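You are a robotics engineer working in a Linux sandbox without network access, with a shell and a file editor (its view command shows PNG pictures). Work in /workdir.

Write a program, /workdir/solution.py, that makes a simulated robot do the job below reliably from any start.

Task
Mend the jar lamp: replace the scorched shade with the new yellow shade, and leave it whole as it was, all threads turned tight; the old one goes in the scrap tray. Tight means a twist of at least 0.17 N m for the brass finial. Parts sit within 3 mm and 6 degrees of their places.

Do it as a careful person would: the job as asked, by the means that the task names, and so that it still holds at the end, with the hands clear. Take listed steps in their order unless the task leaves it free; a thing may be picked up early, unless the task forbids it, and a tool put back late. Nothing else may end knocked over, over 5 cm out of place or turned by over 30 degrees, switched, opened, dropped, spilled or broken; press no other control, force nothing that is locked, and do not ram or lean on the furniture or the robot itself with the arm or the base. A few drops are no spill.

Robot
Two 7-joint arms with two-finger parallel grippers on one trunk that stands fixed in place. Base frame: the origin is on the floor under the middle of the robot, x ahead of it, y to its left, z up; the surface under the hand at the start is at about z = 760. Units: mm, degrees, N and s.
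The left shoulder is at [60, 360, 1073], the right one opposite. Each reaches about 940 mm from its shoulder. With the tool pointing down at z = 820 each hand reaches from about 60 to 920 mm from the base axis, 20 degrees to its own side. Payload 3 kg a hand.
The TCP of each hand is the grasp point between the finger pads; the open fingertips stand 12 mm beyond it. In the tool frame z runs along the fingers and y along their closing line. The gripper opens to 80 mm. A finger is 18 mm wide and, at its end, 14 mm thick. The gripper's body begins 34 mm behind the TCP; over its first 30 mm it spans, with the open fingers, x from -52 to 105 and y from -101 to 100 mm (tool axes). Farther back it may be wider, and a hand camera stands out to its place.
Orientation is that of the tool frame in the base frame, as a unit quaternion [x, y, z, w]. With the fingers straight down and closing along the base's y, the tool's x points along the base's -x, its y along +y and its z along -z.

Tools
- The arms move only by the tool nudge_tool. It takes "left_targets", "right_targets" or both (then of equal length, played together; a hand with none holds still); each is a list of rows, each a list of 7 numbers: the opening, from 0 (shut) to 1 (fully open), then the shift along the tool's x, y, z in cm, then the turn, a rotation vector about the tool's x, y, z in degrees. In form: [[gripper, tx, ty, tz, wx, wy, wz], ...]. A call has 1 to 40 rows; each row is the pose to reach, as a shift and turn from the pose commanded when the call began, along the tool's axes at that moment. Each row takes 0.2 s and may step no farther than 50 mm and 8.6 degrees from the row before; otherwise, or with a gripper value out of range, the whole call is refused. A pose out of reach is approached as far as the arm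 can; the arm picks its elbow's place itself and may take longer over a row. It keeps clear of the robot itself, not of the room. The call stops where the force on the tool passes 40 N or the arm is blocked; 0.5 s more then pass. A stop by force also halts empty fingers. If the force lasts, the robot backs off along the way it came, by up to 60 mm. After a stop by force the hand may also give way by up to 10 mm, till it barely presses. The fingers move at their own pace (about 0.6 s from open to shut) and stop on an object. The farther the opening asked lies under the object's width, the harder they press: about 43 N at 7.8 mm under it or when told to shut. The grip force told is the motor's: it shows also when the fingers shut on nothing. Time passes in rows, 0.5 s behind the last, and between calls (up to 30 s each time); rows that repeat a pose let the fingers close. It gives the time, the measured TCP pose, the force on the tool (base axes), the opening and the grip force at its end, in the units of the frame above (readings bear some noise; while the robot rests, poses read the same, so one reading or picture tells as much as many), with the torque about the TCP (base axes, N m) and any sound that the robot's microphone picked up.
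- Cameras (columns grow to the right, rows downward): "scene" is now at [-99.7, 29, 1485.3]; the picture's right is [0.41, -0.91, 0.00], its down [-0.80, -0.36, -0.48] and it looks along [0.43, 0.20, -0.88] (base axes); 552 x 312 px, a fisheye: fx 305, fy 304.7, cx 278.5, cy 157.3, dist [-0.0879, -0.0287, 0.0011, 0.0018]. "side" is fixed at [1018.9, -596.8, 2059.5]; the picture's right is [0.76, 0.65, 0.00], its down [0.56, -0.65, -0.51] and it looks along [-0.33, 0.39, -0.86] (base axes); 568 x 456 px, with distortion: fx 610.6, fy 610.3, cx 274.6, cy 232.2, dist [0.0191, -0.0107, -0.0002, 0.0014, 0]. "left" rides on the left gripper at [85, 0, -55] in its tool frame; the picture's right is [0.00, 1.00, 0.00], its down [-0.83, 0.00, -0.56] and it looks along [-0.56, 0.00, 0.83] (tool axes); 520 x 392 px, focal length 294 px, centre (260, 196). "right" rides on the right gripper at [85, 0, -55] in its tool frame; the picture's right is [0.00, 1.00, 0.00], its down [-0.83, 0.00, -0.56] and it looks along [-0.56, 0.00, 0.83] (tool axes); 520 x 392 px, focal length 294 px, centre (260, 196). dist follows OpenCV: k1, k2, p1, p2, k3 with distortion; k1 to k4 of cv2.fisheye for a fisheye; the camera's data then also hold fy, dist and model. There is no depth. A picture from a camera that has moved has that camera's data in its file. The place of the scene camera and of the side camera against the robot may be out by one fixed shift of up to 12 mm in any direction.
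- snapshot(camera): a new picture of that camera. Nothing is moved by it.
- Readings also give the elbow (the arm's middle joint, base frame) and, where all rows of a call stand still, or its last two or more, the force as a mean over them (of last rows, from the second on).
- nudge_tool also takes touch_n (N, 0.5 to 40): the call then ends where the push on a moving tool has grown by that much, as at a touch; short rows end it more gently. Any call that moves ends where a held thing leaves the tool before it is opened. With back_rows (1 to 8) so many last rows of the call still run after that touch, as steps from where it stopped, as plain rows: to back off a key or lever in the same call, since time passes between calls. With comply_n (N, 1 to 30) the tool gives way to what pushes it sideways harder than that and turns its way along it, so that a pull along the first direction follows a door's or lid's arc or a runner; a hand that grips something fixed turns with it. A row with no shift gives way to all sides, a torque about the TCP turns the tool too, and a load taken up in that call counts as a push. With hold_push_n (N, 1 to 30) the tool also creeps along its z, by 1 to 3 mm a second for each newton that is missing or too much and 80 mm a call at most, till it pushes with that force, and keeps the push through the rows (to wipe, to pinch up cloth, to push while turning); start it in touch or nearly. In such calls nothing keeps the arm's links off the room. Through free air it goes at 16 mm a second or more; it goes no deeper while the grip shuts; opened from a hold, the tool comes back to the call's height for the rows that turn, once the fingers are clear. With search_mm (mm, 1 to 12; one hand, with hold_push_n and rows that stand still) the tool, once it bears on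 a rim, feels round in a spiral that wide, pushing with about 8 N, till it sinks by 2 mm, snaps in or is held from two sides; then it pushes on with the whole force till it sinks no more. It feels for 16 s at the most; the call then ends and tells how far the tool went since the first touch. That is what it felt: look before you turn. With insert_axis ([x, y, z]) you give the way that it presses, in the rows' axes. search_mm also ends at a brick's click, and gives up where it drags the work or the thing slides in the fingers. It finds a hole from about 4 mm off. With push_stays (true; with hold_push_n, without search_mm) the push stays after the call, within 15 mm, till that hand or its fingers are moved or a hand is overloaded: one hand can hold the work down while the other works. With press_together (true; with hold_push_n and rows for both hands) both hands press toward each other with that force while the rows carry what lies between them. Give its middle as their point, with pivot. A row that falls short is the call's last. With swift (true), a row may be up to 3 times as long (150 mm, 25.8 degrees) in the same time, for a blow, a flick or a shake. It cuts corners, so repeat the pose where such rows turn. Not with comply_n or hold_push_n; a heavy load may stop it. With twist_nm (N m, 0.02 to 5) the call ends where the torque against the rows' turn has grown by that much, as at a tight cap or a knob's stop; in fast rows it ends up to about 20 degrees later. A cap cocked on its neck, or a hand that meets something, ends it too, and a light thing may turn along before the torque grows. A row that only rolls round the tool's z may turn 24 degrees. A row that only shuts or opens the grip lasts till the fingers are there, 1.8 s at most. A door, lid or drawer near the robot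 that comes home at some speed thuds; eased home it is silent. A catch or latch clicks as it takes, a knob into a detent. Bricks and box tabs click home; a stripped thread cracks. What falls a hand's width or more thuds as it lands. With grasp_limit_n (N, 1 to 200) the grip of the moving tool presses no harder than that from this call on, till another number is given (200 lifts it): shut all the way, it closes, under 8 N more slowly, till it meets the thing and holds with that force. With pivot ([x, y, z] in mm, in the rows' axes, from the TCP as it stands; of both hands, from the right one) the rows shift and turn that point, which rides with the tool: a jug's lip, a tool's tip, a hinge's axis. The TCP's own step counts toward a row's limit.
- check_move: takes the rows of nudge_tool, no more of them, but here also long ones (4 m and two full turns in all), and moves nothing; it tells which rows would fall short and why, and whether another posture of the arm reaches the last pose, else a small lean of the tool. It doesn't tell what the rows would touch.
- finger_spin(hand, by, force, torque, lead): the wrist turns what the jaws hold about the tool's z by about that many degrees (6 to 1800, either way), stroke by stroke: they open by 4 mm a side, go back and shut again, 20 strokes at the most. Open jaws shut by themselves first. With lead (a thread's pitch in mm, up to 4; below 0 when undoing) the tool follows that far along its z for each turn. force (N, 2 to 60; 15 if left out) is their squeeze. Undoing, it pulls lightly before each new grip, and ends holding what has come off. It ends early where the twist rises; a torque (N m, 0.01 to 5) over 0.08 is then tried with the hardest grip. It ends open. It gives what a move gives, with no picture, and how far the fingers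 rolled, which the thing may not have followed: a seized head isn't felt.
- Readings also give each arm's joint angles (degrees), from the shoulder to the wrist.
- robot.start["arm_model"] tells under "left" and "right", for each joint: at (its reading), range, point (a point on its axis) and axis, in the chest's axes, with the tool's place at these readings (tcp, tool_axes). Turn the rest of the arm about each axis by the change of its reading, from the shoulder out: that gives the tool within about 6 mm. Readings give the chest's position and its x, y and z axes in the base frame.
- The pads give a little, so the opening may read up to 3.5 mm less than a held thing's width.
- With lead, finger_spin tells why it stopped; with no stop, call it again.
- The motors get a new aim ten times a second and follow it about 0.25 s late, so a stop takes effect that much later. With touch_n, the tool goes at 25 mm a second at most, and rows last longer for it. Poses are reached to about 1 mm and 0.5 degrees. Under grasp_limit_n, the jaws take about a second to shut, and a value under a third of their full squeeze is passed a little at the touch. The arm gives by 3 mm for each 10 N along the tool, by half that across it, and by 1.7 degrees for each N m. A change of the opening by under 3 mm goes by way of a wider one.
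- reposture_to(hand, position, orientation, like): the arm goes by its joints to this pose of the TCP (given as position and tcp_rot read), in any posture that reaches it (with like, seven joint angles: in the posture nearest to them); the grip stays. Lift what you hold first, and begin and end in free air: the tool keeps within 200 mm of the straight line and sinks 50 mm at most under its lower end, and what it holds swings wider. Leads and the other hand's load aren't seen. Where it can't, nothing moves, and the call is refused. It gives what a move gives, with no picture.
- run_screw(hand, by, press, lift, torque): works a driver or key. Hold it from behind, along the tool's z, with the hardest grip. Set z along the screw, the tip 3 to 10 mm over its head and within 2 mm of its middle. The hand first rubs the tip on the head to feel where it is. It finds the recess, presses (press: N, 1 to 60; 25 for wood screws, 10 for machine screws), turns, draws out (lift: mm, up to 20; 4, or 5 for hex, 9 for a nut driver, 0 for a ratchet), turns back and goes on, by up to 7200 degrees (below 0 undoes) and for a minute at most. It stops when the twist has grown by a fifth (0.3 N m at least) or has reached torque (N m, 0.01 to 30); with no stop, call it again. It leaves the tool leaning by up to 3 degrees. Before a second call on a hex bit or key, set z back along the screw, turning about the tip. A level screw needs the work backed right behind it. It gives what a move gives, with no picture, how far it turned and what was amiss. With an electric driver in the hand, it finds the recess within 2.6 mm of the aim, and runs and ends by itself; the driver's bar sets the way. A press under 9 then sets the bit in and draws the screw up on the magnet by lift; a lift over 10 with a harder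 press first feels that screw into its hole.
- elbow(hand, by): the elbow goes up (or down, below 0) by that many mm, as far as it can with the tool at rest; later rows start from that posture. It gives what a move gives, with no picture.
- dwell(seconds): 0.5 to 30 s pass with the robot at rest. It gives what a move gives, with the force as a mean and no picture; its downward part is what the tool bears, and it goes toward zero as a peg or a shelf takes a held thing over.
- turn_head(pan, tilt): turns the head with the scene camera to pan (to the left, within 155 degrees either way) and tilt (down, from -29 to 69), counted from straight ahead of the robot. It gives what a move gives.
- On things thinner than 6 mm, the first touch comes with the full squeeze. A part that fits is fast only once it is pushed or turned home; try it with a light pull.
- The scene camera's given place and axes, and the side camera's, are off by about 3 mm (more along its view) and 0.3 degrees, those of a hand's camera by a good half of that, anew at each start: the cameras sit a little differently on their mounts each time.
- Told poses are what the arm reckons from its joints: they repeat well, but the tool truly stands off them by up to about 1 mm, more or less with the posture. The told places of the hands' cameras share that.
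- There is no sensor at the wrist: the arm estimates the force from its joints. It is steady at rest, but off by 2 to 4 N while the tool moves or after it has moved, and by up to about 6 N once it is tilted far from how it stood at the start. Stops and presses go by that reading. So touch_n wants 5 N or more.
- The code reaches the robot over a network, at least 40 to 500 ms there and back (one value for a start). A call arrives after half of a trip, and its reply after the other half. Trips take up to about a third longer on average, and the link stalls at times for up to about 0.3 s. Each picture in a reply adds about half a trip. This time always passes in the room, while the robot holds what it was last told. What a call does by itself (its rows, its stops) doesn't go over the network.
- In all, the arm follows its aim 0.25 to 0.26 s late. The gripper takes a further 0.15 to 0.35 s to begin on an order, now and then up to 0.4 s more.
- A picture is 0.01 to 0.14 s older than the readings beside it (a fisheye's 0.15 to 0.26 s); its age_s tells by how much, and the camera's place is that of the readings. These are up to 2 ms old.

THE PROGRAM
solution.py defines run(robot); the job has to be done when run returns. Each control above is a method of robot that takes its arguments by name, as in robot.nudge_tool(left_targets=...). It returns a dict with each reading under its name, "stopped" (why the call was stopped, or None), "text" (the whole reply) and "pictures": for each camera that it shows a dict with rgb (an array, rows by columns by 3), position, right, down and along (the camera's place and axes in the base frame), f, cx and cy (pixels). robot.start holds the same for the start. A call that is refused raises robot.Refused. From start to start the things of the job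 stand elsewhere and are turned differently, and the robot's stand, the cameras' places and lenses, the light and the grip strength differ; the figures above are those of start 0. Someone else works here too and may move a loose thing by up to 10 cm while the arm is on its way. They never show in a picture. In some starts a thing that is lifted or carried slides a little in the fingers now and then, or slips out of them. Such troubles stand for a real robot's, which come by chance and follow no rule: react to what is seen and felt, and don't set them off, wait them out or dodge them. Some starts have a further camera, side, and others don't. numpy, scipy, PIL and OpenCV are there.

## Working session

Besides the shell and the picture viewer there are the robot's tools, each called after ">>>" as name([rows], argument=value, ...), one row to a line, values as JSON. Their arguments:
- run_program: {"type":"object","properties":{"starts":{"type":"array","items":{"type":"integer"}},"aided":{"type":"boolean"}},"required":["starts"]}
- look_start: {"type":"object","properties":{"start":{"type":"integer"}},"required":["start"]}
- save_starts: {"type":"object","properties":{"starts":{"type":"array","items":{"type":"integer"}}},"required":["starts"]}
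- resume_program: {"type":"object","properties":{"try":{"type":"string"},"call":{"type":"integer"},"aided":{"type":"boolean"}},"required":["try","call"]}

Start 0 reads:
time: 0.0
left_position: [473.7, 239.5, 1150.3]
left_tcp_rot: [0.0, 1.0, 0.0, 0.0]
left_force: [0.0, 0.0, 0.0]
left_torque: [0.0, 0.0, 0.0]
left_gripper_width: 80.0
left_grip_force: 0.0
left_joint angles: [8.1, -23.2, 7.1, 130.8, 2.9, 72.3, 13.7]
left_elbow: [10.0, 357.0, 1396.2]
right_position: [508.1, -254.9, 1125.7]
right_tcp_rot: [0.0, 1.0, 0.0, 0.0]
right_force: [0.0, 0.0, 0.0]
right_torque: [0.0, 0.0, 0.0]
right_gripper_width: 80.0
right_grip_force: 0.0
right_joint angles: [5.5, -17.3, 7.0, 129.1, 2.3, 68.2, 11.4]
right_elbow: [43.1, -350.9, 1399.0]
chest position: [-0.0, -0.0, 1072.8]
chest axes: [[1.0, 0.0, 0.0], [0.0, 1.0, 0.0], [0.0, 0.0, 1.0]]
head pan, tilt: [24.3, 61.5]
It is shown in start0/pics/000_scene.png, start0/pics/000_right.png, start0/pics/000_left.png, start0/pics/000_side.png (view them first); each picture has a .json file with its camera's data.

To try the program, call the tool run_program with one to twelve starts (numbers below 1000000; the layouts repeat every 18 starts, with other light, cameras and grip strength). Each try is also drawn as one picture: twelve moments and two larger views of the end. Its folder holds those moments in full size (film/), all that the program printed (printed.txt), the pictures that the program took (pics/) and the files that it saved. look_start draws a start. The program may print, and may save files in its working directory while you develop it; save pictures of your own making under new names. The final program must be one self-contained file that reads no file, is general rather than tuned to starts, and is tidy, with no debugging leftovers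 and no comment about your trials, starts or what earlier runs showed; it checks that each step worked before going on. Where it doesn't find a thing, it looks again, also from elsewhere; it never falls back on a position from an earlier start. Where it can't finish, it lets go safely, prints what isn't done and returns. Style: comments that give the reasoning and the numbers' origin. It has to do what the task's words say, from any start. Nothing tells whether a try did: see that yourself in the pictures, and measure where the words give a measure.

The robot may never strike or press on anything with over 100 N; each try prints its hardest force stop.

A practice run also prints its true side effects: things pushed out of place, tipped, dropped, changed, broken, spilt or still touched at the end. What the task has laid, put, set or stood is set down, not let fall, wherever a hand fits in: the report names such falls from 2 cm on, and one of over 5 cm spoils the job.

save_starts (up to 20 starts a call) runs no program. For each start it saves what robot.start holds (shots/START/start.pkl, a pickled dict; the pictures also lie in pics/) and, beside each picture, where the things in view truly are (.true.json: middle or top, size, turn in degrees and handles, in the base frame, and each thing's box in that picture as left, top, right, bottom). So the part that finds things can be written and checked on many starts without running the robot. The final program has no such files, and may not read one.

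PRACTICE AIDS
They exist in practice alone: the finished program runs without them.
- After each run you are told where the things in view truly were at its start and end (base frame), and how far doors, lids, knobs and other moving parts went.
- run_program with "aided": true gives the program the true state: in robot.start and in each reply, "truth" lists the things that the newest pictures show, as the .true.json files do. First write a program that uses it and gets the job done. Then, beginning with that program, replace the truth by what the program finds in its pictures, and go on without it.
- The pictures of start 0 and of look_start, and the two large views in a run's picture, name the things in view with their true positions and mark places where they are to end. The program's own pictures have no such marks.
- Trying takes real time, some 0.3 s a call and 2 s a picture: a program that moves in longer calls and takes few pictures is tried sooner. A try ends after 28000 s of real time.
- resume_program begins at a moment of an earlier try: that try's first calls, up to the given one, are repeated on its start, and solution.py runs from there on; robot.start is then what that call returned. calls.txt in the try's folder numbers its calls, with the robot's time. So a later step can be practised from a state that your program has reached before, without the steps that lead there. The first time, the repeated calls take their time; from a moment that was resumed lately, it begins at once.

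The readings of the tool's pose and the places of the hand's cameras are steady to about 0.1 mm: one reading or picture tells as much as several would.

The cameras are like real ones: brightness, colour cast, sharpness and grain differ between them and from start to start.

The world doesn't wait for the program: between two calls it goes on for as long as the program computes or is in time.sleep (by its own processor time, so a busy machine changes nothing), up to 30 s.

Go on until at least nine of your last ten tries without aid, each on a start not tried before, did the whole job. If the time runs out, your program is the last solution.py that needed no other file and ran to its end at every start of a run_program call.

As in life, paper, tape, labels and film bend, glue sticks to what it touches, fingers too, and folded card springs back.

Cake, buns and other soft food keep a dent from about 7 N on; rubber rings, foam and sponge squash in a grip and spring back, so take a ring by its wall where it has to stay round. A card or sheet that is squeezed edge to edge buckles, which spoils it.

```bash
cd /workdir; ls -laR . | head -50; cat start0/pics/*.json; nproc; python3 -c "import cv2, scipy, numpy; print(cv2.__version__, scipy.__version__, numpy.__version__)"
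```

```text
.:
total 16
drwxr-xr-x  4 agent agent 4096 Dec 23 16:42 .
drwxr-xr-x 22 root  root  4096 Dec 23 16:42 ..
drwxr-xr-x  2 agent agent 4096 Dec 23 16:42 pics
drwxr-xr-x  3 agent agent 4096 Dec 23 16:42 start0

./pics:
total 8
drwxr-xr-x 2 agent agent 4096 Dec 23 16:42 .
drwxr-xr-x 4 agent agent 4096 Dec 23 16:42 ..

./start0:
total 12
drwxr-xr-x 3 agent agent 4096 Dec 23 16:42 .
drwxr-xr-x 4 agent agent 4096 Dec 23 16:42 ..
drwxr-xr-x 2 agent agent 4096 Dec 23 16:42 pics

./start0/pics:
total 1304
drwxr-xr-x 2 agent agent   4096 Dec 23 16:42 .
drwxr-xr-x 3 agent agent   4096 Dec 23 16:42 ..
-rw-r--r-- 1 agent agent    195 Jan  1  1970 000_left.json
-rw-r--r-- 1 agent agent 300319 Jan  1  1970 000_left.png
-rw-r--r-- 1 agent agent    196 Jan  1  1970 000_right.json
-rw-r--r-- 1 agent agent 297925 Jan  1  1970 000_right.png
-rw-r--r-- 1 agent agent    270 Jan  1  1970 000_scene.json
-rw-r--r-- 1 agent agent 256491 Jan  1  1970 000_scene.png
-rw-r--r-- 1 agent agent    274 Jan  1  1970 000_side.json
-rw-r--r-- 1 agent agent 447679 Jan  1  1970 000_side.png
{"position": [388.5, 239.5, 1205.1], "right": [0.0006, 1.0, -0.0004], "down": [0.8274, -0.0002, 0.5615], "along": [0.5615, -0.0007, -0.8274], "f": 293.8, "cx": 260.0, "cy": 196.0, "age_s": 0.033}{"position": [423.7, -253.6, 1180.2], "right": [0.0007, 1.0, -0.0006], "down": [0.8273, -0.0002, 0.5618], "along": [0.5618, -0.0009, -0.8273], "f": 293.8, "cx": 260.0, "cy": 196.0, "age_s": 0.026}{"position": [-99.7, 29.0, 1485.3], "right": [0.4111, -0.9116, 0.0], "down": [-0.8013, -0.3613, -0.4769], "along": [0.4347, 0.196, -0.879], "f": 305.0, "cx": 278.5, "cy": 157.3, "fy": 304.7, "dist": [-0.0879, -0.0287, 0.0011, 0.0018], "model": "fisheye", "age_s": 0.215}{"position": [1018.9, -596.8, 2059.5], "right": [0.7596, 0.6504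, 0.0], "down": [0.5583, -0.652, -0.513], "along": [-0.3336, 0.3897, -0.8584], "f": 610.6, "cx": 274.6, "cy": 232.2, "fy": 610.3, "dist": [0.0191, -0.0107, -0.0002, 0.0014, 0], "model": "radial", "age_s": 0.041}2
4.12.0 1.16.1 2.3.5
```

View /workdir/start0/pics/000_scene.png

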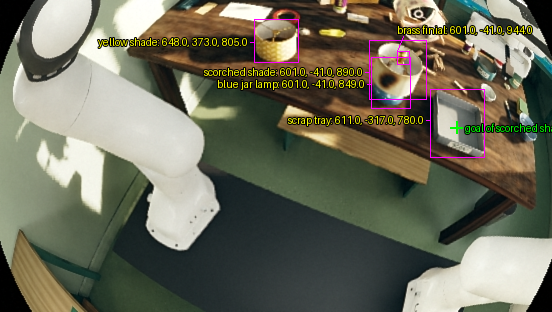

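View /workdir/start0/pics/000_right.png

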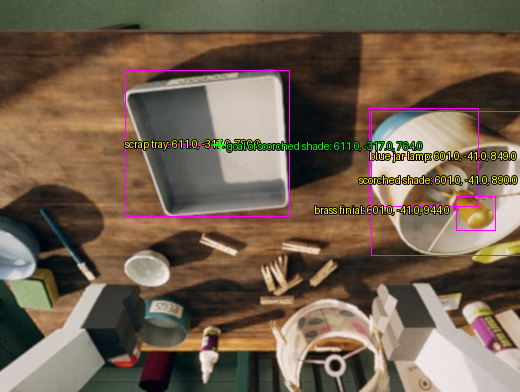

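View /workdir/start0/pics/000_left.png

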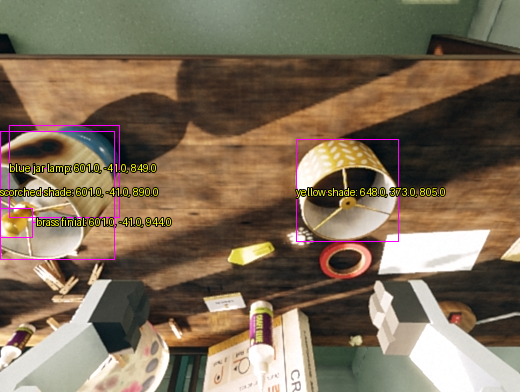

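View /workdir/start0/pics/000_side.png

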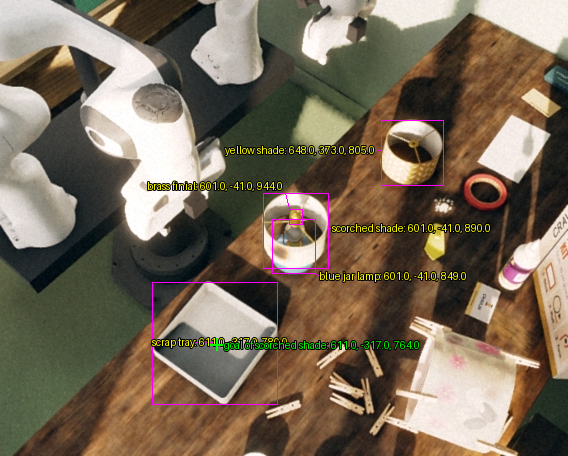

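>>> save_starts(starts=[0,1,2,3,4,5,6,7,8,9,10,11,12,13,14,15,16,17])

```text
shots/0: start.pkl, pics/000_scene.true.json, pics/000_right.true.json, pics/000_left.true.json, pics/000_side.true.json
shots/1: start.pkl, pics/000_scene.true.json, pics/000_right.true.json, pics/000_left.true.json, pics/000_side.true.json
shots/2: start.pkl, pics/000_scene.true.json, pics/000_right.true.json, pics/000_left.true.json, pics/000_side.true.json
shots/3: start.pkl, pics/000_scene.true.json, pics/000_right.true.json, pics/000_left.true.json, pics/000_side.true.json
shots/4: start.pkl, pics/000_scene.true.json, pics/000_right.true.json, pics/000_left.true.json, pics/000_side.true.json
shots/5: start.pkl, pics/000_scene.true.json, pics/000_right.true.json, pics/000_left.true.json, pics/000_side.true.json
shots/6: start.pkl, pics/000_scene.true.json, pics/000_right.true.json, pics/000_left.true.json, pics/000_side.true.json
shots/7: start.pkl, pics/000_scene.true.json, pics/000_right.true.json, pics/000_left.true.json, pics/000_side.true.json
shots/8: start.pkl, pics/000_scene.true.json, pics/000_right.true.json, pics/000_left.true.json, pics/000_side.true.json
shots/9: start.pkl, pics/000_scene.true.json, pics/000_right.true.json, pics/000_left.true.json, pics/000_side.true.json
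shots/10: start.pkl, pics/000_scene.true.json, pics/000_right.true.json, pics/000_left.true.json, pics/000_side.true.json
shots/11: start.pkl, pics/000_scene.true.json, pics/000_right.true.json, pics/000_left.true.json, pics/000_side.true.json
shots/12: start.pkl, pics/000_scene.true.json, pics/000_right.true.json, pics/000_left.true.json, pics/000_side.true.json
shots/13: start.pkl, pics/000_scene.true.json, pics/000_right.true.json, pics/000_left.true.json, pics/000_side.true.json
shots/14: start.pkl, pics/000_scene.true.json, pics/000_right.true.json, pics/000_left.true.json, pics/000_side.true.json
shots/15: start.pkl, pics/000_scene.true.json, pics/000_right.true.json, pics/000_left.true.json, pics/000_side.true.json
shots/16: start.pkl, pics/000_scene.true.json, pics/000_right.true.json, pics/000_left.true.json, pics/000_side.true.json
shots/17: start.pkl, pics/000_scene.true.json, pics/000_right.true.json, pics/000_left.true.json, pics/000_side.true.json
```

```bash
cd /workdir; ls shots/0 shots/0/pics; cat shots/0/pics/000_side.true.json; echo; python3 -c "
import pickle, numpy as np
s=pickle.load(open('shots/0/start.pkl','rb'))
for k,v in s.items():
    if k=='pictures':
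        for c,p in v.items(): print(c,{a:(b if a!='rgb' else b.shape) for a,b in p.items()})
    else: print(k,repr(v))
"
```

```text
shots/0:
pics
start.pkl

shots/0/pics:
000_left.json
000_left.png
000_left.true.json
000_right.json
000_right.png
000_right.true.json
000_scene.json
000_scene.png
000_scene.true.json
000_side.json
000_side.png
000_side.true.json
{"time_s": 0.0, "things": [{"name": "blue jar lamp", "centre": [601.0, -41.0, 849.0], "size": [108.0, 108.0, 179.0], "yaw": -105.0, "tilt": 0, "foot_top_z": [760.0, 939.0], "box": [272, 219, 315, 273]}, {"name": "yellow shade", "centre": [648.0, 373.0, 805.0], "size": [142.0, 142.0, 90.0], "yaw": -134.0, "tilt": 0, "foot_top_z": [760.0, 850.0], "handles": [[680.0, 342.0, 845.0]], "box": [381, 120, 443, 185]}, {"name": "brass finial", "centre": [601.0, -41.0, 944.0], "size": [25.0, 25.0, 35.0], "yaw": -105.0, "tilt": 0, "foot_top_z": [927.0, 962.0], "box": [289, 209, 302, 224]}, {"name": "scorched shade", "centre": [601.0, -41.0, 890.0], "size": [142.0, 142.0, 90.0], "yaw": -105.0, "tilt": 0, "foot_top_z": [845.0, 935.0], "handles": [[645.0, -53.0, 930.0]], "box": [263, 193, 328, 268]}, {"name": "scrap tray", "top": [611.0, -317.0, 764.0], "size": [190.0, 190.0], "yaw": -84.0}, {"name": "scrap tray", "centre": [611.0, -317.0, 780.0], "size": [200.0, 200.0, 40.0], "yaw": -84.0, "tilt": 0, "foot_top_z": [760.0, 800.0], "box": [152, 282, 277, 404]}]}
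stopped None
text 'time: 0.0\nleft_position: [473.7, 239.5, 1150.3]\nleft_tcp_rot: [0.0, 1.0, 0.0, 0.0]\nleft_force: [0.0, 0.0, 0.0]\nleft_torque: [0.0, 0.0, 0.0]\nleft_gripper_width: 80.0\nleft_grip_force: 0.0\nleft_joint angles: [8.1, -23.2, 7.1, 130.8, 2.9, 72.3, 13.7]\nleft_elbow: [10.0, 357.0, 1396.2]\nright_position: [508.1, -254.9, 1125.7]\nright_tcp_rot: [0.0, 1.0, 0.0, 0.0]\nright_force: [0.0, 0.0, 0.0]\nright_torque: [0.0, 0.0, 0.0]\nright_gripper_width: 80.0\nright_grip_force: 0.0\nright_joint angles: [5.5, -17.3, 7.0, 129.1, 2.3, 68.2, 11.4]\nright_elbow: [43.1, -350.9, 1399.0]\nchest position: [-0.0, -0.0, 1072.8]\nchest axes: [[1.0, 0.0, 0.0], [0.0, 1.0, 0.0], [0.0, 0.0, 1.0]]\nhead pan, tilt: [24.3, 61.5]'
time 0.0
left_position [473.7, 239.5, 1150.3]
left_tcp_rot [0.0, 1.0, 0.0, 0.0]
left_force [0.0, 0.0, 0.0]
left_torque [0.0, 0.0, 0.0]
left_gripper_width 80.0
left_grip_force 0.0
left_joint angles [8.1, -23.2, 7.1, 130.8, 2.9, 72.3, 13.7]
left_elbow [10.0, 357.0, 1396.2]
right_position [508.1, -254.9, 1125.7]
right_tcp_rot [0.0, 1.0, 0.0, 0.0]
right_force [0.0, 0.0, 0.0]
right_torque [0.0, 0.0, 0.0]
right_gripper_width 80.0
right_grip_force 0.0
right_joint angles [5.5, -17.3, 7.0, 129.1, 2.3, 68.2, 11.4]
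right_elbow [43.1, -350.9, 1399.0]
chest position [-0.0, -0.0, 1072.8]
chest axes [[1.0, 0.0, 0.0], [0.0, 1.0, 0.0], [0.0, 0.0, 1.0]]
head pan, tilt [24.3, 61.5]
scene {'position': array([ -99.7,   29. , 1485.3]), 'right': array([ 0.4111, -0.9116,  0.    ]), 'down': array([-0.8013, -0.3613, -0.4769]), 'along': array([ 0.4347,  0.196 , -0.879 ]), 'f': 305.0, 'cx': 278.5, 'cy': 157.3, 'fy': 304.7, 'dist': array([-0.0879, -0.0287,  0.0011,  0.0018]), 'model': 'fisheye', 'age_s': 0.215, 'rgb': (312, 552, 3)}
right {'position': array([ 423.7, -253.6, 1180.2]), 'right': array([ 7.e-04,  1.e+00, -6.e-04]), 'down': array([ 8.273e-01, -2.000e-04,  5.618e-01]), 'along': array([ 0.5618, -0.0009, -0.8273]), 'f': 293.8, 'cx': 260.0, 'cy': 196.0, 'age_s': 0.026, 'rgb': (392, 520, 3)}
left {'position': array([ 388.5,  239.5, 1205.1]), 'right': array([ 6.e-04,  1.e+00, -4.e-04]), 'down': array([ 8.274e-01, -2.000e-04,  5.615e-01]), 'along': array([ 5.615e-01, -7.000e-04, -8.274e-01]), 'f': 293.8, 'cx': 260.0, 'cy': 196.0, 'age_s': 0.033, 'rgb': (392, 520, 3)}
side {'position': array([1018.9, -596.8, 2059.5]), 'right': array([0.7596, 0.6504, 0.    ]), 'down': array([ 0.5583, -0.652 , -0.513 ]), 'along': array([-0.3336,  0.3897, -0.8584]), 'f': 610.6, 'cx': 274.6, 'cy': 232.2, 'fy': 610.3, 'dist': array([ 0.0191, -0.0107, -0.0002,  0.0014,  0.    ]), 'model': 'radial', 'age_s': 0.041, 'rgb': (456, 568, 3)}
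arm_model {'left': {'at': [8.08, -23.23, 7.07, 130.83, 2.91, 72.29, 13.69], 'range': [[-164.0, 164.0], [-99.0, 99.0], [-164.0, 164.0], [6.0, 174.0], [-164.0, 164.0], [-33.0, 179.0], [-209.0, 119.0]], 'point': [[60.0, 360.0, 0.0], [60.0, 360.0, 0.0], [-63.4, 377.5, 290.4], [9.6, 356.9, 322.7], [388.4, 260.3, 284.2], [388.4, 260.3, 284.2], [473.8, 239.4, 177.2]], 'axis': [[0.0, 0.0, -1.0], [0.1406, 0.9901, 0.0], [0.3906, -0.0555, -0.9189], [0.2516, 0.9666, 0.0486], [-0.9254, 0.2255, 0.3046], [0.2368, 0.9716, 0.0002], [0.0003, -0.0003, 1.0]], 'slides': [False, False, False, False, False, False, False], 'tcp': [473.8, 239.5, 77.2], 'tool_axes': [[-1.0, 0.0001, 0.0003], [0.0001, 1.0, 0.0003], [-0.0003, 0.0003, -1.0]]}, 'right': {'at': [5.48, -17.34, 7.05, 129.09, 2.27, 68.15, 11.38], 'range': [[-164.0, 164.0], [-99.0, 99.0], [-164.0, 164.0], [6.0, 174.0], [-164.0, 164.0], [-33.0, 179.0], [-209.0, 119.0]], 'point': [[60.0, -360.0, 0.0], [60.0, -360.0, 0.0], [-33.8, -369.0, 301.6], [43.1, -351.5, 326.0], [421.9, -272.0, 259.6], [421.9, -272.0, 259.6], [508.2, -254.6, 152.5]], 'axis': [[0.0, 0.0, 1.0], [-0.0954, 0.9954, 0.0], [-0.2967, -0.0284, 0.9546], [-0.2113, 0.9767, -0.0366], [0.9099, 0.1829, -0.3723], [-0.197, 0.9804, 0.0002], [-0.0003, 0.0001, -1.0]], 'slides': [False, False, False, False, False, False, False], 'tcp': [508.2, -254.6, 52.5], 'tool_axes': [[-1.0, 0.0003, 0.0003], [0.0003, 1.0, 0.0001], [-0.0003, 0.0001, -1.0]]}}
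```

```bash
cd /workdir; python3 -c "
import pickle, numpy as np, json, glob
for i in range(18):
    s=pickle.load(open(f'shots/{i}/start.pkl','rb'))
    print(i, s['left_position'], s['right_position'], s.get('chest position'), s.get('head pan, tilt'), list(s['pictures']))
    T={}
    for f in glob.glob(f'shots/{i}/pics/*.true.json'):
        d=json.load(open(f))
        for t in (d if isinstance(d,list) else d.get('things',d)):
            T[t['name']]=t
    for n,t in T.items(): print('    ',{k:v for k,v in t.items() if k!='box'})
"
```

```text
0 [473.7, 239.5, 1150.3] [508.1, -254.9, 1125.7] [-0.0, -0.0, 1072.8] [24.3, 61.5] ['scene', 'right', 'left', 'side']
     {'name': 'blue jar lamp', 'centre': [601.0, -41.0, 849.0], 'size': [108.0, 108.0, 179.0], 'yaw': -105.0, 'tilt': 0, 'foot_top_z': [760.0, 939.0]}
     {'name': 'yellow shade', 'centre': [648.0, 373.0, 805.0], 'size': [142.0, 142.0, 90.0], 'yaw': -134.0, 'tilt': 0, 'foot_top_z': [760.0, 850.0], 'handles': [[680.0, 342.0, 845.0]]}
     {'name': 'brass finial', 'centre': [601.0, -41.0, 944.0], 'size': [25.0, 25.0, 35.0], 'yaw': -105.0, 'tilt': 0, 'foot_top_z': [927.0, 962.0]}
     {'name': 'scorched shade', 'centre': [601.0, -41.0, 890.0], 'size': [142.0, 142.0, 90.0], 'yaw': -105.0, 'tilt': 0, 'foot_top_z': [845.0, 935.0], 'handles': [[645.0, -53.0, 930.0]]}
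     {'name': 'scrap tray', 'centre': [611.0, -317.0, 780.0], 'size': [200.0, 200.0, 40.0], 'yaw': -84.0, 'tilt': 0, 'foot_top_z': [760.0, 800.0]}
1 [514.7, 189.3, 1111.4] [586.7, -353.3, 1169.4] [0.1, 0.1, 1072.9] [-26.4, 39.7] ['scene', 'right', 'left', 'side']
     {'name': 'blue jar lamp', 'centre': [638.0, -61.0, 849.0], 'size': [108.0, 108.0, 179.0], 'yaw': -84.0, 'tilt': 0, 'foot_top_z': [760.0, 939.0]}
     {'name': 'yellow shade', 'centre': [540.0, 153.0, 805.0], 'size': [142.0, 142.0, 90.0], 'yaw': 142.0, 'tilt': 0, 'foot_top_z': [760.0, 850.0], 'handles': [[512.0, 117.0, 845.0]]}
     {'name': 'brass finial', 'centre': [638.0, -61.0, 944.0], 'size': [25.0, 25.0, 35.0], 'yaw': -84.0, 'tilt': 0, 'foot_top_z': [927.0, 962.0]}
     {'name': 'scorched shade', 'centre': [638.0, -61.0, 890.0], 'size': [142.0, 142.0, 90.0], 'yaw': -84.0, 'tilt': 0, 'foot_top_z': [845.0, 935.0], 'handles': [[683.0, -56.0, 930.0]]}
     {'name': 'scrap tray', 'centre': [545.0, -354.0, 780.0], 'size': [200.0, 200.0, 40.0], 'yaw': -99.0, 'tilt': 0, 'foot_top_z': [760.0, 800.0]}
     {'name': 'tucking tool', 'centre': [786.0, 219.0, 765.0], 'size': [103.0, 47.0, 11.0], 'yaw': -65.0, 'tilt': 0, 'foot_top_z': [760.0, 771.0]}
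     {'name': 'clothes peg', 'centre': [764.0, -330.0, 765.0], 'size': [73.0, 6.0, 9.0], 'yaw': 60.0, 'tilt': 0, 'foot_top_z': [760.0, 769.0]}
     {'name': 'peg lever', 'centre': [771.0, -330.0, 765.0], 'moves': 'turns', 'axis': [0.0, 0.0, -1.0], 'pivot': [765.0, -335.0, 765.0], 'now': -0.0, 'shut_open': [0.0, 15.0]}
2 [423.1, 352.6, 1171.0] [523.1, -96.5, 1111.0] [-0.1, 0.0, 1073.0] [2.8, 43.3] ['scene', 'right', 'left', 'side']
     {'name': 'blue jar lamp', 'centre': [553.0, 173.0, 849.0], 'size': [108.0, 108.0, 179.0], 'yaw': -56.0, 'tilt': 0, 'foot_top_z': [760.0, 939.0]}
     {'name': 'yellow shade', 'centre': [507.0, 404.0, 805.0], 'size': [142.0, 142.0, 90.0], 'yaw': -95.0, 'tilt': 0, 'foot_top_z': [760.0, 850.0], 'handles': [[552.0, 401.0, 845.0]]}
     {'name': 'brass finial', 'centre': [553.0, 173.0, 944.0], 'size': [25.0, 25.0, 35.0], 'yaw': -56.0, 'tilt': 0, 'foot_top_z': [927.0, 962.0]}
     {'name': 'scorched shade', 'centre': [553.0, 173.0, 890.0], 'size': [142.0, 142.0, 90.0], 'yaw': -56.0, 'tilt': 0, 'foot_top_z': [845.0, 935.0], 'handles': [[590.0, 199.0, 930.0]]}
     {'name': 'scrap tray', 'centre': [543.0, -253.0, 780.0], 'size': [200.0, 200.0, 40.0], 'yaw': -82.0, 'tilt': 0, 'foot_top_z': [760.0, 800.0]}
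     {'name': 'clothes peg', 'centre': [790.0, -162.0, 774.0], 'size': [73.0, 6.0, 9.0], 'yaw': 22.0, 'tilt': 0, 'foot_top_z': [769.0, 779.0]}
     {'name': 'peg lever', 'centre': [721.0, -280.0, 765.0], 'moves': 'turns', 'axis': [0.0, 0.0, -1.0], 'pivot': [715.0, -285.0, 765.0], 'now': -0.0, 'shut_open': [0.0, 15.0]}
3 [490.3, 403.6, 1178.4] [657.5, -74.8, 1136.7] [-0.0, -0.0, 1073.1] [6.0, 49.2] ['scene', 'right', 'left', 'side']
     {'name': 'blue jar lamp', 'centre': [505.0, 131.0, 849.0], 'size': [108.0, 108.0, 179.0], 'yaw': -95.0, 'tilt': 0, 'foot_top_z': [760.0, 939.0]}
     {'name': 'yellow shade', 'centre': [607.0, 375.0, 805.0], 'size': [142.0, 142.0, 90.0], 'yaw': -32.0, 'tilt': 0, 'foot_top_z': [760.0, 850.0], 'handles': [[631.0, 413.0, 845.0]]}
     {'name': 'brass finial', 'centre': [505.0, 131.0, 944.0], 'size': [25.0, 25.0, 35.0], 'yaw': -95.0, 'tilt': 0, 'foot_top_z': [927.0, 962.0]}
     {'name': 'scorched shade', 'centre': [505.0, 131.0, 890.0], 'size': [142.0, 142.0, 90.0], 'yaw': -95.0, 'tilt': 0, 'foot_top_z': [845.0, 935.0], 'handles': [[550.0, 127.0, 930.0]]}
     {'name': 'scrap tray', 'centre': [575.0, -190.0, 780.0], 'size': [200.0, 200.0, 40.0], 'yaw': -113.0, 'tilt': 0, 'foot_top_z': [760.0, 800.0]}
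     {'name': 'clothes peg', 'centre': [840.0, -161.0, 774.0], 'size': [73.0, 6.0, 9.0], 'yaw': 22.0, 'tilt': 0, 'foot_top_z': [769.0, 779.0]}
     {'name': 'peg lever', 'centre': [908.0, 16.0, 847.0], 'moves': 'turns', 'axis': [-0.04, -0.19, -0.98], 'pivot': [901.0, 17.0, 847.0], 'now': 7.3, 'shut_open': [0.0, 15.0]}
     {'name': 'front fabric margin', 'centre': [952.0, -69.0, 860.0], 'corners': [[995.0, -161.0, 861.0], [926.0, 27.0, 860.0], [910.0, 20.0, 847.0], [979.0, -169.0, 855.0]], 'top_z': 962.0, 'own_corners': [[934.0, 5.0, 797.0], [936.0, 1.0, 794.0], [919.0, -5.0, 793.0], [917.0, -1.0, 796.0]], 'lies_open': 0.37}
4 [451.5, 364.4, 1132.5] [641.1, -81.2, 1147.0] [-0.2, 0.1, 1073.0] [2.7, 35.8] ['scene', 'right', 'left', 'side']
     {'name': 'blue jar lamp', 'centre': [637.0, 214.0, 849.0], 'size': [108.0, 108.0, 179.0], 'yaw': -110.0, 'tilt': 0, 'foot_top_z': [760.0, 939.0]}
     {'name': 'yellow shade', 'centre': [673.0, 424.0, 805.0], 'size': [142.0, 142.0, 90.0], 'yaw': -96.0, 'tilt': 0, 'foot_top_z': [760.0, 850.0], 'handles': [[718.0, 419.0, 845.0]]}
     {'name': 'brass finial', 'centre': [637.0, 214.0, 944.0], 'size': [25.0, 25.0, 35.0], 'yaw': -110.0, 'tilt': 0, 'foot_top_z': [927.0, 962.0]}
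     {'name': 'scorched shade', 'centre': [637.0, 214.0, 890.0], 'size': [142.0, 142.0, 90.0], 'yaw': -110.0, 'tilt': 0, 'foot_top_z': [845.0, 935.0], 'handles': [[679.0, 199.0, 930.0]]}
     {'name': 'scrap tray', 'centre': [691.0, -210.0, 780.0], 'size': [200.0, 200.0, 40.0], 'yaw': -75.0, 'tilt': 0, 'foot_top_z': [760.0, 800.0]}
     {'name': 'clothes peg', 'centre': [869.0, -75.0, 765.0], 'size': [73.0, 6.0, 9.0], 'yaw': 78.0, 'tilt': 0, 'foot_top_z': [760.0, 769.0]}
     {'name': 'peg lever', 'centre': [876.0, -73.0, 765.0], 'moves': 'turns', 'axis': [0.0, 0.0, -1.0], 'pivot': [872.0, -79.0, 765.0], 'now': -0.0, 'shut_open': [0.0, 15.0]}
5 [597.7, 224.1, 1122.7] [576.2, -174.2, 1138.7] [0.1, 0.1, 1073.0] [-3.9, 49.5] ['scene', 'right', 'left', 'side']
     {'name': 'blue jar lamp', 'centre': [631.0, 14.0, 849.0], 'size': [108.0, 108.0, 179.0], 'yaw': -109.0, 'tilt': 0, 'foot_top_z': [760.0, 939.0]}
     {'name': 'yellow shade', 'centre': [584.0, 277.0, 805.0], 'size': [142.0, 142.0, 90.0], 'yaw': 73.0, 'tilt': 0, 'foot_top_z': [760.0, 850.0], 'handles': [[541.0, 290.0, 845.0]]}
     {'name': 'brass finial', 'centre': [631.0, 14.0, 944.0], 'size': [25.0, 25.0, 35.0], 'yaw': -109.0, 'tilt': 0, 'foot_top_z': [927.0, 962.0]}
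     {'name': 'scorched shade', 'centre': [631.0, 14.0, 890.0], 'size': [142.0, 142.0, 90.0], 'yaw': -109.0, 'tilt': 0, 'foot_top_z': [845.0, 935.0], 'handles': [[673.0, -1.0, 930.0]]}
     {'name': 'scrap tray', 'centre': [604.0, -232.0, 780.0], 'size': [200.0, 200.0, 40.0], 'yaw': -168.0, 'tilt': 0, 'foot_top_z': [760.0, 800.0]}
     {'name': 'clothes peg', 'centre': [903.0, -129.0, 846.0], 'size': [73.0, 6.0, 9.0], 'yaw': 19.0, 'tilt': 11, 'foot_top_z': [837.0, 855.0]}
     {'name': 'peg lever', 'centre': [908.0, -135.0, 847.0], 'moves': 'turns', 'axis': [-0.04, -0.19, -0.98], 'pivot': [901.0, -133.0, 847.0], 'now': 7.3, 'shut_open': [0.0, 15.0]}
     {'name': 'tucking tool', 'centre': [786.0, 118.0, 765.0], 'size': [103.0, 47.0, 11.0], 'yaw': -65.0, 'tilt': 0, 'foot_top_z': [760.0, 771.0]}
     {'name': 'double-sided tape roll', 'centre': [800.0, 320.0, 766.0], 'size': [102.0, 102.0, 12.0], 'yaw': -90.0, 'tilt': 0, 'foot_top_z': [760.0, 772.0]}
     {'name': 'nozzle cap', 'centre': [972.0, 143.0, 934.0], 'size': [15.0, 15.0, 29.0], 'yaw': -63.0, 'tilt': 0, 'foot_top_z': [919.0, 948.0]}
     {'name': 'glue nozzle', 'centre': [972.0, 143.0, 919.0], 'size': [28.0, 30.0, 43.0], 'yaw': -63.0, 'tilt': 0, 'foot_top_z': [898.0, 941.0]}
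6 [498.9, 222.3, 1193.1] [572.4, -176.1, 1204.1] [0.0, -0.1, 1073.1] [-2.7, 47.8] ['scene', 'right', 'left', 'side']
     {'name': 'blue jar lamp', 'centre': [583.0, 39.0, 849.0], 'size': [108.0, 108.0, 179.0], 'yaw': -164.0, 'tilt': 0, 'foot_top_z': [760.0, 939.0]}
     {'name': 'yellow shade', 'centre': [546.0, 240.0, 805.0], 'size': [142.0, 142.0, 90.0], 'yaw': -119.0, 'tilt': 0, 'foot_top_z': [760.0, 850.0], 'handles': [[586.0, 218.0, 845.0]]}
     {'name': 'brass finial', 'centre': [583.0, 39.0, 944.0], 'size': [25.0, 25.0, 35.0], 'yaw': -164.0, 'tilt': 0, 'foot_top_z': [927.0, 962.0]}
     {'name': 'scorched shade', 'centre': [583.0, 39.0, 890.0], 'size': [142.0, 142.0, 90.0], 'yaw': -164.0, 'tilt': 0, 'foot_top_z': [845.0, 935.0], 'handles': [[595.0, -4.0, 930.0]]}
     {'name': 'scrap tray', 'top': [592.0, -289.0, 764.0], 'size': [190.0, 190.0], 'yaw': -71.0}
7 [619.9, 223.2, 1158.6] [520.7, -339.2, 1109.1] [0.0, 0.0, 1073.1] [-2.8, 46.8] ['scene', 'right', 'left', 'side']
     {'name': 'blue jar lamp', 'centre': [586.0, -64.0, 849.0], 'size': [108.0, 108.0, 179.0], 'yaw': -143.0, 'tilt': 0, 'foot_top_z': [760.0, 939.0]}
     {'name': 'yellow shade', 'centre': [618.0, 161.0, 805.0], 'size': [142.0, 142.0, 90.0], 'yaw': -169.0, 'tilt': 0, 'foot_top_z': [760.0, 850.0], 'handles': [[626.0, 117.0, 845.0]]}
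     {'name': 'brass finial', 'centre': [586.0, -64.0, 944.0], 'size': [25.0, 25.0, 35.0], 'yaw': -143.0, 'tilt': 0, 'foot_top_z': [927.0, 962.0]}
     {'name': 'scorched shade', 'centre': [586.0, -64.0, 890.0], 'size': [142.0, 142.0, 90.0], 'yaw': -143.0, 'tilt': 0, 'foot_top_z': [845.0, 935.0], 'handles': [[613.0, -100.0, 930.0]]}
     {'name': 'scrap tray', 'centre': [612.0, -307.0, 780.0], 'size': [200.0, 200.0, 40.0], 'yaw': -86.0, 'tilt': 0, 'foot_top_z': [760.0, 800.0]}
8 [564.7, 121.9, 1151.0] [570.1, -370.0, 1179.3] [-0.0, -0.1, 1072.9] [-9.0, 34.9] ['scene', 'right', 'left', 'side']
     {'name': 'blue jar lamp', 'centre': [696.0, -86.0, 849.0], 'size': [108.0, 108.0, 179.0], 'yaw': -67.0, 'tilt': 0, 'foot_top_z': [760.0, 939.0]}
     {'name': 'yellow shade', 'centre': [629.0, 116.0, 805.0], 'size': [142.0, 142.0, 90.0], 'yaw': 24.0, 'tilt': 0, 'foot_top_z': [760.0, 850.0], 'handles': [[611.0, 158.0, 845.0]]}
     {'name': 'brass finial', 'centre': [696.0, -86.0, 944.0], 'size': [25.0, 25.0, 35.0], 'yaw': -67.0, 'tilt': 0, 'foot_top_z': [927.0, 962.0]}
     {'name': 'scorched shade', 'centre': [696.0, -86.0, 890.0], 'size': [142.0, 142.0, 90.0], 'yaw': -67.0, 'tilt': 0, 'foot_top_z': [845.0, 935.0], 'handles': [[737.0, -69.0, 930.0]]}
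     {'name': 'scrap tray', 'centre': [669.0, -391.0, 780.0], 'size': [200.0, 200.0, 40.0], 'yaw': -70.0, 'tilt': 0, 'foot_top_z': [760.0, 800.0]}
9 [495.3, 370.8, 1135.8] [536.4, -129.4, 1160.8] [-0.1, -0.0, 1073.0] [-1.3, 48.4] ['scene', 'right', 'left', 'side']
     {'name': 'blue jar lamp', 'centre': [573.0, 141.0, 849.0], 'size': [108.0, 108.0, 179.0], 'yaw': -101.0, 'tilt': 0, 'foot_top_z': [760.0, 939.0]}
     {'name': 'yellow shade', 'centre': [569.0, 339.0, 805.0], 'size': [142.0, 142.0, 90.0], 'yaw': -168.0, 'tilt': 0, 'foot_top_z': [760.0, 850.0], 'handles': [[579.0, 295.0, 845.0]]}
     {'name': 'brass finial', 'centre': [573.0, 141.0, 944.0], 'size': [25.0, 25.0, 35.0], 'yaw': -101.0, 'tilt': 0, 'foot_top_z': [927.0, 962.0]}
     {'name': 'scorched shade', 'centre': [573.0, 141.0, 890.0], 'size': [142.0, 142.0, 90.0], 'yaw': -101.0, 'tilt': 0, 'foot_top_z': [845.0, 935.0], 'handles': [[617.0, 132.0, 930.0]]}
     {'name': 'scrap tray', 'centre': [539.0, -321.0, 780.0], 'size': [200.0, 200.0, 40.0], 'yaw': -121.0, 'tilt': 0, 'foot_top_z': [760.0, 800.0]}
     {'name': 'clothes peg', 'centre': [912.0, -141.0, 939.0], 'size': [73.0, 6.0, 9.0], 'yaw': 26.0, 'tilt': 130, 'foot_top_z': [930.0, 948.0]}
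     {'name': 'peg lever', 'centre': [913.0, -135.0, 934.0], 'moves': 'turns', 'axis': [-0.39, 0.66, 0.65], 'pivot': [909.0, -141.0, 936.0], 'now': 7.3, 'shut_open': [0.0, 15.0]}
10 [581.9, 310.9, 1185.0] [578.4, -193.9, 1107.6] [-0.1, 0.1, 1072.9] [-9.4, 30.2] ['scene', 'right', 'left', 'side']
     {'name': 'blue jar lamp', 'centre': [757.0, 16.0, 849.0], 'size': [108.0, 108.0, 179.0], 'yaw': -125.0, 'tilt': 0, 'foot_top_z': [760.0, 939.0]}
     {'name': 'yellow shade', 'centre': [675.0, 332.0, 805.0], 'size': [142.0, 142.0, 90.0], 'yaw': -139.0, 'tilt': 0, 'foot_top_z': [760.0, 850.0], 'handles': [[705.0, 298.0, 845.0]]}
     {'name': 'brass finial', 'centre': [757.0, 16.0, 944.0], 'size': [25.0, 25.0, 35.0], 'yaw': -125.0, 'tilt': 0, 'foot_top_z': [927.0, 962.0]}
     {'name': 'scorched shade', 'centre': [757.0, 16.0, 890.0], 'size': [142.0, 142.0, 90.0], 'yaw': -125.0, 'tilt': 0, 'foot_top_z': [845.0, 935.0], 'handles': [[794.0, -10.0, 930.0]]}
     {'name': 'scrap tray', 'centre': [679.0, -191.0, 780.0], 'size': [200.0, 200.0, 40.0], 'yaw': -88.0, 'tilt': 0, 'foot_top_z': [760.0, 800.0]}
11 [591.4, 310.9, 1192.7] [507.4, -162.4, 1119.3] [0.1, 0.1, 1072.9] [-1.6, 47.4] ['scene', 'right', 'left', 'side']
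     {'name': 'blue jar lamp', 'centre': [615.0, 48.0, 849.0], 'size': [108.0, 108.0, 179.0], 'yaw': -98.0, 'tilt': 0, 'foot_top_z': [760.0, 939.0]}
     {'name': 'yellow shade', 'centre': [651.0, 369.0, 805.0], 'size': [142.0, 142.0, 90.0], 'yaw': 132.0, 'tilt': 0, 'foot_top_z': [760.0, 850.0], 'handles': [[617.0, 339.0, 845.0]]}
     {'name': 'brass finial', 'centre': [615.0, 48.0, 944.0], 'size': [25.0, 25.0, 35.0], 'yaw': -98.0, 'tilt': 0, 'foot_top_z': [927.0, 962.0]}
     {'name': 'scorched shade', 'centre': [615.0, 48.0, 890.0], 'size': [142.0, 142.0, 90.0], 'yaw': -98.0, 'tilt': 0, 'foot_top_z': [845.0, 935.0], 'handles': [[660.0, 42.0, 930.0]]}
     {'name': 'scrap tray', 'centre': [651.0, -291.0, 780.0], 'size': [200.0, 200.0, 40.0], 'yaw': -75.0, 'tilt': 0, 'foot_top_z': [760.0, 800.0]}
12 [507.3, 142.5, 1126.3] [522.2, -330.2, 1166.6] [-0.1, -0.0, 1072.9] [-12.7, 47.4] ['scene', 'right', 'left', 'side']
     {'name': 'blue jar lamp', 'centre': [773.0, -45.0, 849.0], 'size': [108.0, 108.0, 179.0], 'yaw': -135.0, 'tilt': 0, 'foot_top_z': [760.0, 939.0]}
     {'name': 'yellow shade', 'centre': [702.0, 234.0, 805.0], 'size': [142.0, 142.0, 90.0], 'yaw': -24.0, 'tilt': 0, 'foot_top_z': [760.0, 850.0], 'handles': [[720.0, 275.0, 845.0]]}
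     {'name': 'brass finial', 'centre': [773.0, -45.0, 944.0], 'size': [25.0, 25.0, 35.0], 'yaw': -135.0, 'tilt': 0, 'foot_top_z': [927.0, 962.0]}
     {'name': 'scorched shade', 'centre': [773.0, -45.0, 890.0], 'size': [142.0, 142.0, 90.0], 'yaw': -135.0, 'tilt': 0, 'foot_top_z': [845.0, 935.0], 'handles': [[805.0, -77.0, 930.0]]}
     {'name': 'scrap tray', 'centre': [694.0, -358.0, 780.0], 'size': [200.0, 200.0, 40.0], 'yaw': -90.0, 'tilt': 0, 'foot_top_z': [760.0, 800.0]}
13 [572.9, 217.3, 1202.9] [491.1, -205.1, 1197.2] [0.1, 0.1, 1073.0] [-11.9, 45.5] ['scene', 'right', 'left', 'side']
     {'name': 'blue jar lamp', 'centre': [699.0, 15.0, 849.0], 'size': [108.0, 108.0, 179.0], 'yaw': -102.0, 'tilt': 0, 'foot_top_z': [760.0, 939.0]}
     {'name': 'yellow shade', 'centre': [701.0, 223.0, 805.0], 'size': [142.0, 142.0, 90.0], 'yaw': -99.0, 'tilt': 0, 'foot_top_z': [760.0, 850.0], 'handles': [[745.0, 216.0, 845.0]]}
     {'name': 'brass finial', 'centre': [699.0, 15.0, 944.0], 'size': [25.0, 25.0, 35.0], 'yaw': -102.0, 'tilt': 0, 'foot_top_z': [927.0, 962.0]}
     {'name': 'scorched shade', 'centre': [699.0, 15.0, 890.0], 'size': [142.0, 142.0, 90.0], 'yaw': -102.0, 'tilt': 0, 'foot_top_z': [845.0, 935.0], 'handles': [[743.0, 6.0, 930.0]]}
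     {'name': 'scrap tray', 'top': [704.0, -462.0, 764.0], 'size': [190.0, 190.0], 'yaw': -102.0}
14 [491.3, 166.9, 1157.7] [572.2, -308.1, 1192.7] [0.0, -0.0, 1072.8] [-27.0, 60.7] ['scene', 'right', 'left', 'side']
     {'name': 'blue jar lamp', 'centre': [804.0, -77.0, 849.0], 'size': [108.0, 108.0, 179.0], 'yaw': 179.0, 'tilt': 0, 'foot_top_z': [760.0, 939.0]}
     {'name': 'yellow shade', 'centre': [617.0, 2.0, 805.0], 'size': [142.0, 142.0, 90.0], 'yaw': -130.0, 'tilt': 0, 'foot_top_z': [760.0, 850.0], 'handles': [[651.0, -27.0, 845.0]]}
     {'name': 'brass finial', 'centre': [804.0, -77.0, 944.0], 'size': [25.0, 25.0, 35.0], 'yaw': 179.0, 'tilt': 0, 'foot_top_z': [927.0, 962.0]}
     {'name': 'scorched shade', 'centre': [804.0, -77.0, 890.0], 'size': [142.0, 142.0, 90.0], 'yaw': 179.0, 'tilt': 0, 'foot_top_z': [845.0, 935.0], 'handles': [[804.0, -122.0, 930.0]]}
     {'name': 'scrap tray', 'top': [656.0, -462.0, 764.0], 'size': [190.0, 190.0], 'yaw': -101.0}
15 [612.0, 195.2, 1173.2] [552.2, -231.5, 1215.6] [0.1, 0.0, 1073.0] [8.9, 24.2] ['scene', 'right', 'left', 'side']
     {'name': 'blue jar lamp', 'centre': [674.0, -45.0, 849.0], 'size': [108.0, 108.0, 179.0], 'yaw': -43.0, 'tilt': 0, 'foot_top_z': [760.0, 939.0]}
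     {'name': 'yellow shade', 'centre': [592.0, 237.0, 805.0], 'size': [142.0, 142.0, 90.0], 'yaw': -180.0, 'tilt': 0, 'foot_top_z': [760.0, 850.0], 'handles': [[593.0, 192.0, 845.0]]}
     {'name': 'brass finial', 'centre': [674.0, -45.0, 944.0], 'size': [25.0, 25.0, 35.0], 'yaw': -43.0, 'tilt': 0, 'foot_top_z': [927.0, 962.0]}
     {'name': 'scorched shade', 'centre': [674.0, -45.0, 890.0], 'size': [142.0, 142.0, 90.0], 'yaw': -43.0, 'tilt': 0, 'foot_top_z': [845.0, 935.0], 'handles': [[704.0, -12.0, 930.0]]}
     {'name': 'scrap tray', 'top': [563.0, -306.0, 764.0], 'size': [190.0, 190.0], 'yaw': -76.0}
     {'name': 'nozzle cap', 'centre': [972.0, 243.0, 934.0], 'size': [15.0, 15.0, 29.0], 'yaw': -63.0, 'tilt': 0, 'foot_top_z': [919.0, 948.0]}
     {'name': 'tucking tool', 'centre': [786.0, 219.0, 765.0], 'size': [103.0, 47.0, 11.0], 'yaw': -65.0, 'tilt': 0, 'foot_top_z': [760.0, 771.0]}
     {'name': 'glue nozzle', 'centre': [972.0, 243.0, 919.0], 'size': [28.0, 30.0, 43.0], 'yaw': -63.0, 'tilt': 0, 'foot_top_z': [898.0, 941.0]}
16 [593.9, 233.5, 1148.3] [577.8, -204.4, 1167.8] [-0.1, 0.0, 1073.0] [-5.3, 49.4] ['scene', 'right', 'left', 'side']
     {'name': 'blue jar lamp', 'centre': [611.0, 44.0, 849.0], 'size': [108.0, 108.0, 179.0], 'yaw': -29.0, 'tilt': 0, 'foot_top_z': [760.0, 939.0]}
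     {'name': 'yellow shade', 'centre': [642.0, 319.0, 805.0], 'size': [142.0, 142.0, 90.0], 'yaw': 126.0, 'tilt': 0, 'foot_top_z': [760.0, 850.0], 'handles': [[605.0, 293.0, 845.0]]}
     {'name': 'brass finial', 'centre': [611.0, 44.0, 944.0], 'size': [25.0, 25.0, 35.0], 'yaw': -29.0, 'tilt': 0, 'foot_top_z': [927.0, 962.0]}
     {'name': 'scorched shade', 'centre': [611.0, 44.0, 890.0], 'size': [142.0, 142.0, 90.0], 'yaw': -29.0, 'tilt': 0, 'foot_top_z': [845.0, 935.0], 'handles': [[633.0, 83.0, 930.0]]}
     {'name': 'scrap tray', 'centre': [620.0, -255.0, 780.0], 'size': [200.0, 200.0, 40.0], 'yaw': -103.0, 'tilt': 0, 'foot_top_z': [760.0, 800.0]}
17 [624.5, 270.4, 1127.3] [507.1, -253.9, 1212.5] [-0.1, -0.1, 1073.0] [-0.1, 37.7] ['scene', 'right', 'left', 'side']
     {'name': 'blue jar lamp', 'centre': [749.0, 0.0, 849.0], 'size': [108.0, 108.0, 179.0], 'yaw': -127.0, 'tilt': 0, 'foot_top_z': [760.0, 939.0]}
     {'name': 'yellow shade', 'centre': [650.0, 354.0, 805.0], 'size': [142.0, 142.0, 90.0], 'yaw': 141.0, 'tilt': 0, 'foot_top_z': [760.0, 850.0], 'handles': [[621.0, 319.0, 845.0]]}
     {'name': 'brass finial', 'centre': [749.0, 0.0, 944.0], 'size': [25.0, 25.0, 35.0], 'yaw': -127.0, 'tilt': 0, 'foot_top_z': [927.0, 962.0]}
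     {'name': 'scorched shade', 'centre': [749.0, 0.0, 890.0], 'size': [142.0, 142.0, 90.0], 'yaw': -127.0, 'tilt': 0, 'foot_top_z': [845.0, 935.0], 'handles': [[785.0, -26.0, 930.0]]}
     {'name': 'scrap tray', 'top': [748.0, -321.0, 764.0], 'size': [190.0, 190.0], 'yaw': -84.0}
```

```bash
cd /workdir; mkdir -p v; python3 -c "
import pickle, numpy as np, cv2
for cam in ['scene','left','right','side']:
  for part in range(2):
    ims=[]
    for i in range(part*9,part*9+9):
        s=pickle.load(open(f'shots/{i}/start.pkl','rb'))
        im=s['pictures'][cam]['rgb'][:,:,::-1].copy()
        im=cv2.resize(im,(560,int(560*im.shape[0]/im.shape[1])))
        cv2.putText(im,str(i),(5,20),0,0.7,(0,255,0),2)
        ims.append(im)
    h=max(i.shape[0] for i in ims)
    ims=[np.pad(i,((0,h-i.shape[0]),(0,0),(0,0))) for i in ims]
    cv2.imwrite(f'v/{cam}{part}.png',np.vstack([np.hstack(ims[r*3:r*3+3]) for r in range(3)]))
"
```

```text
(no output)
```

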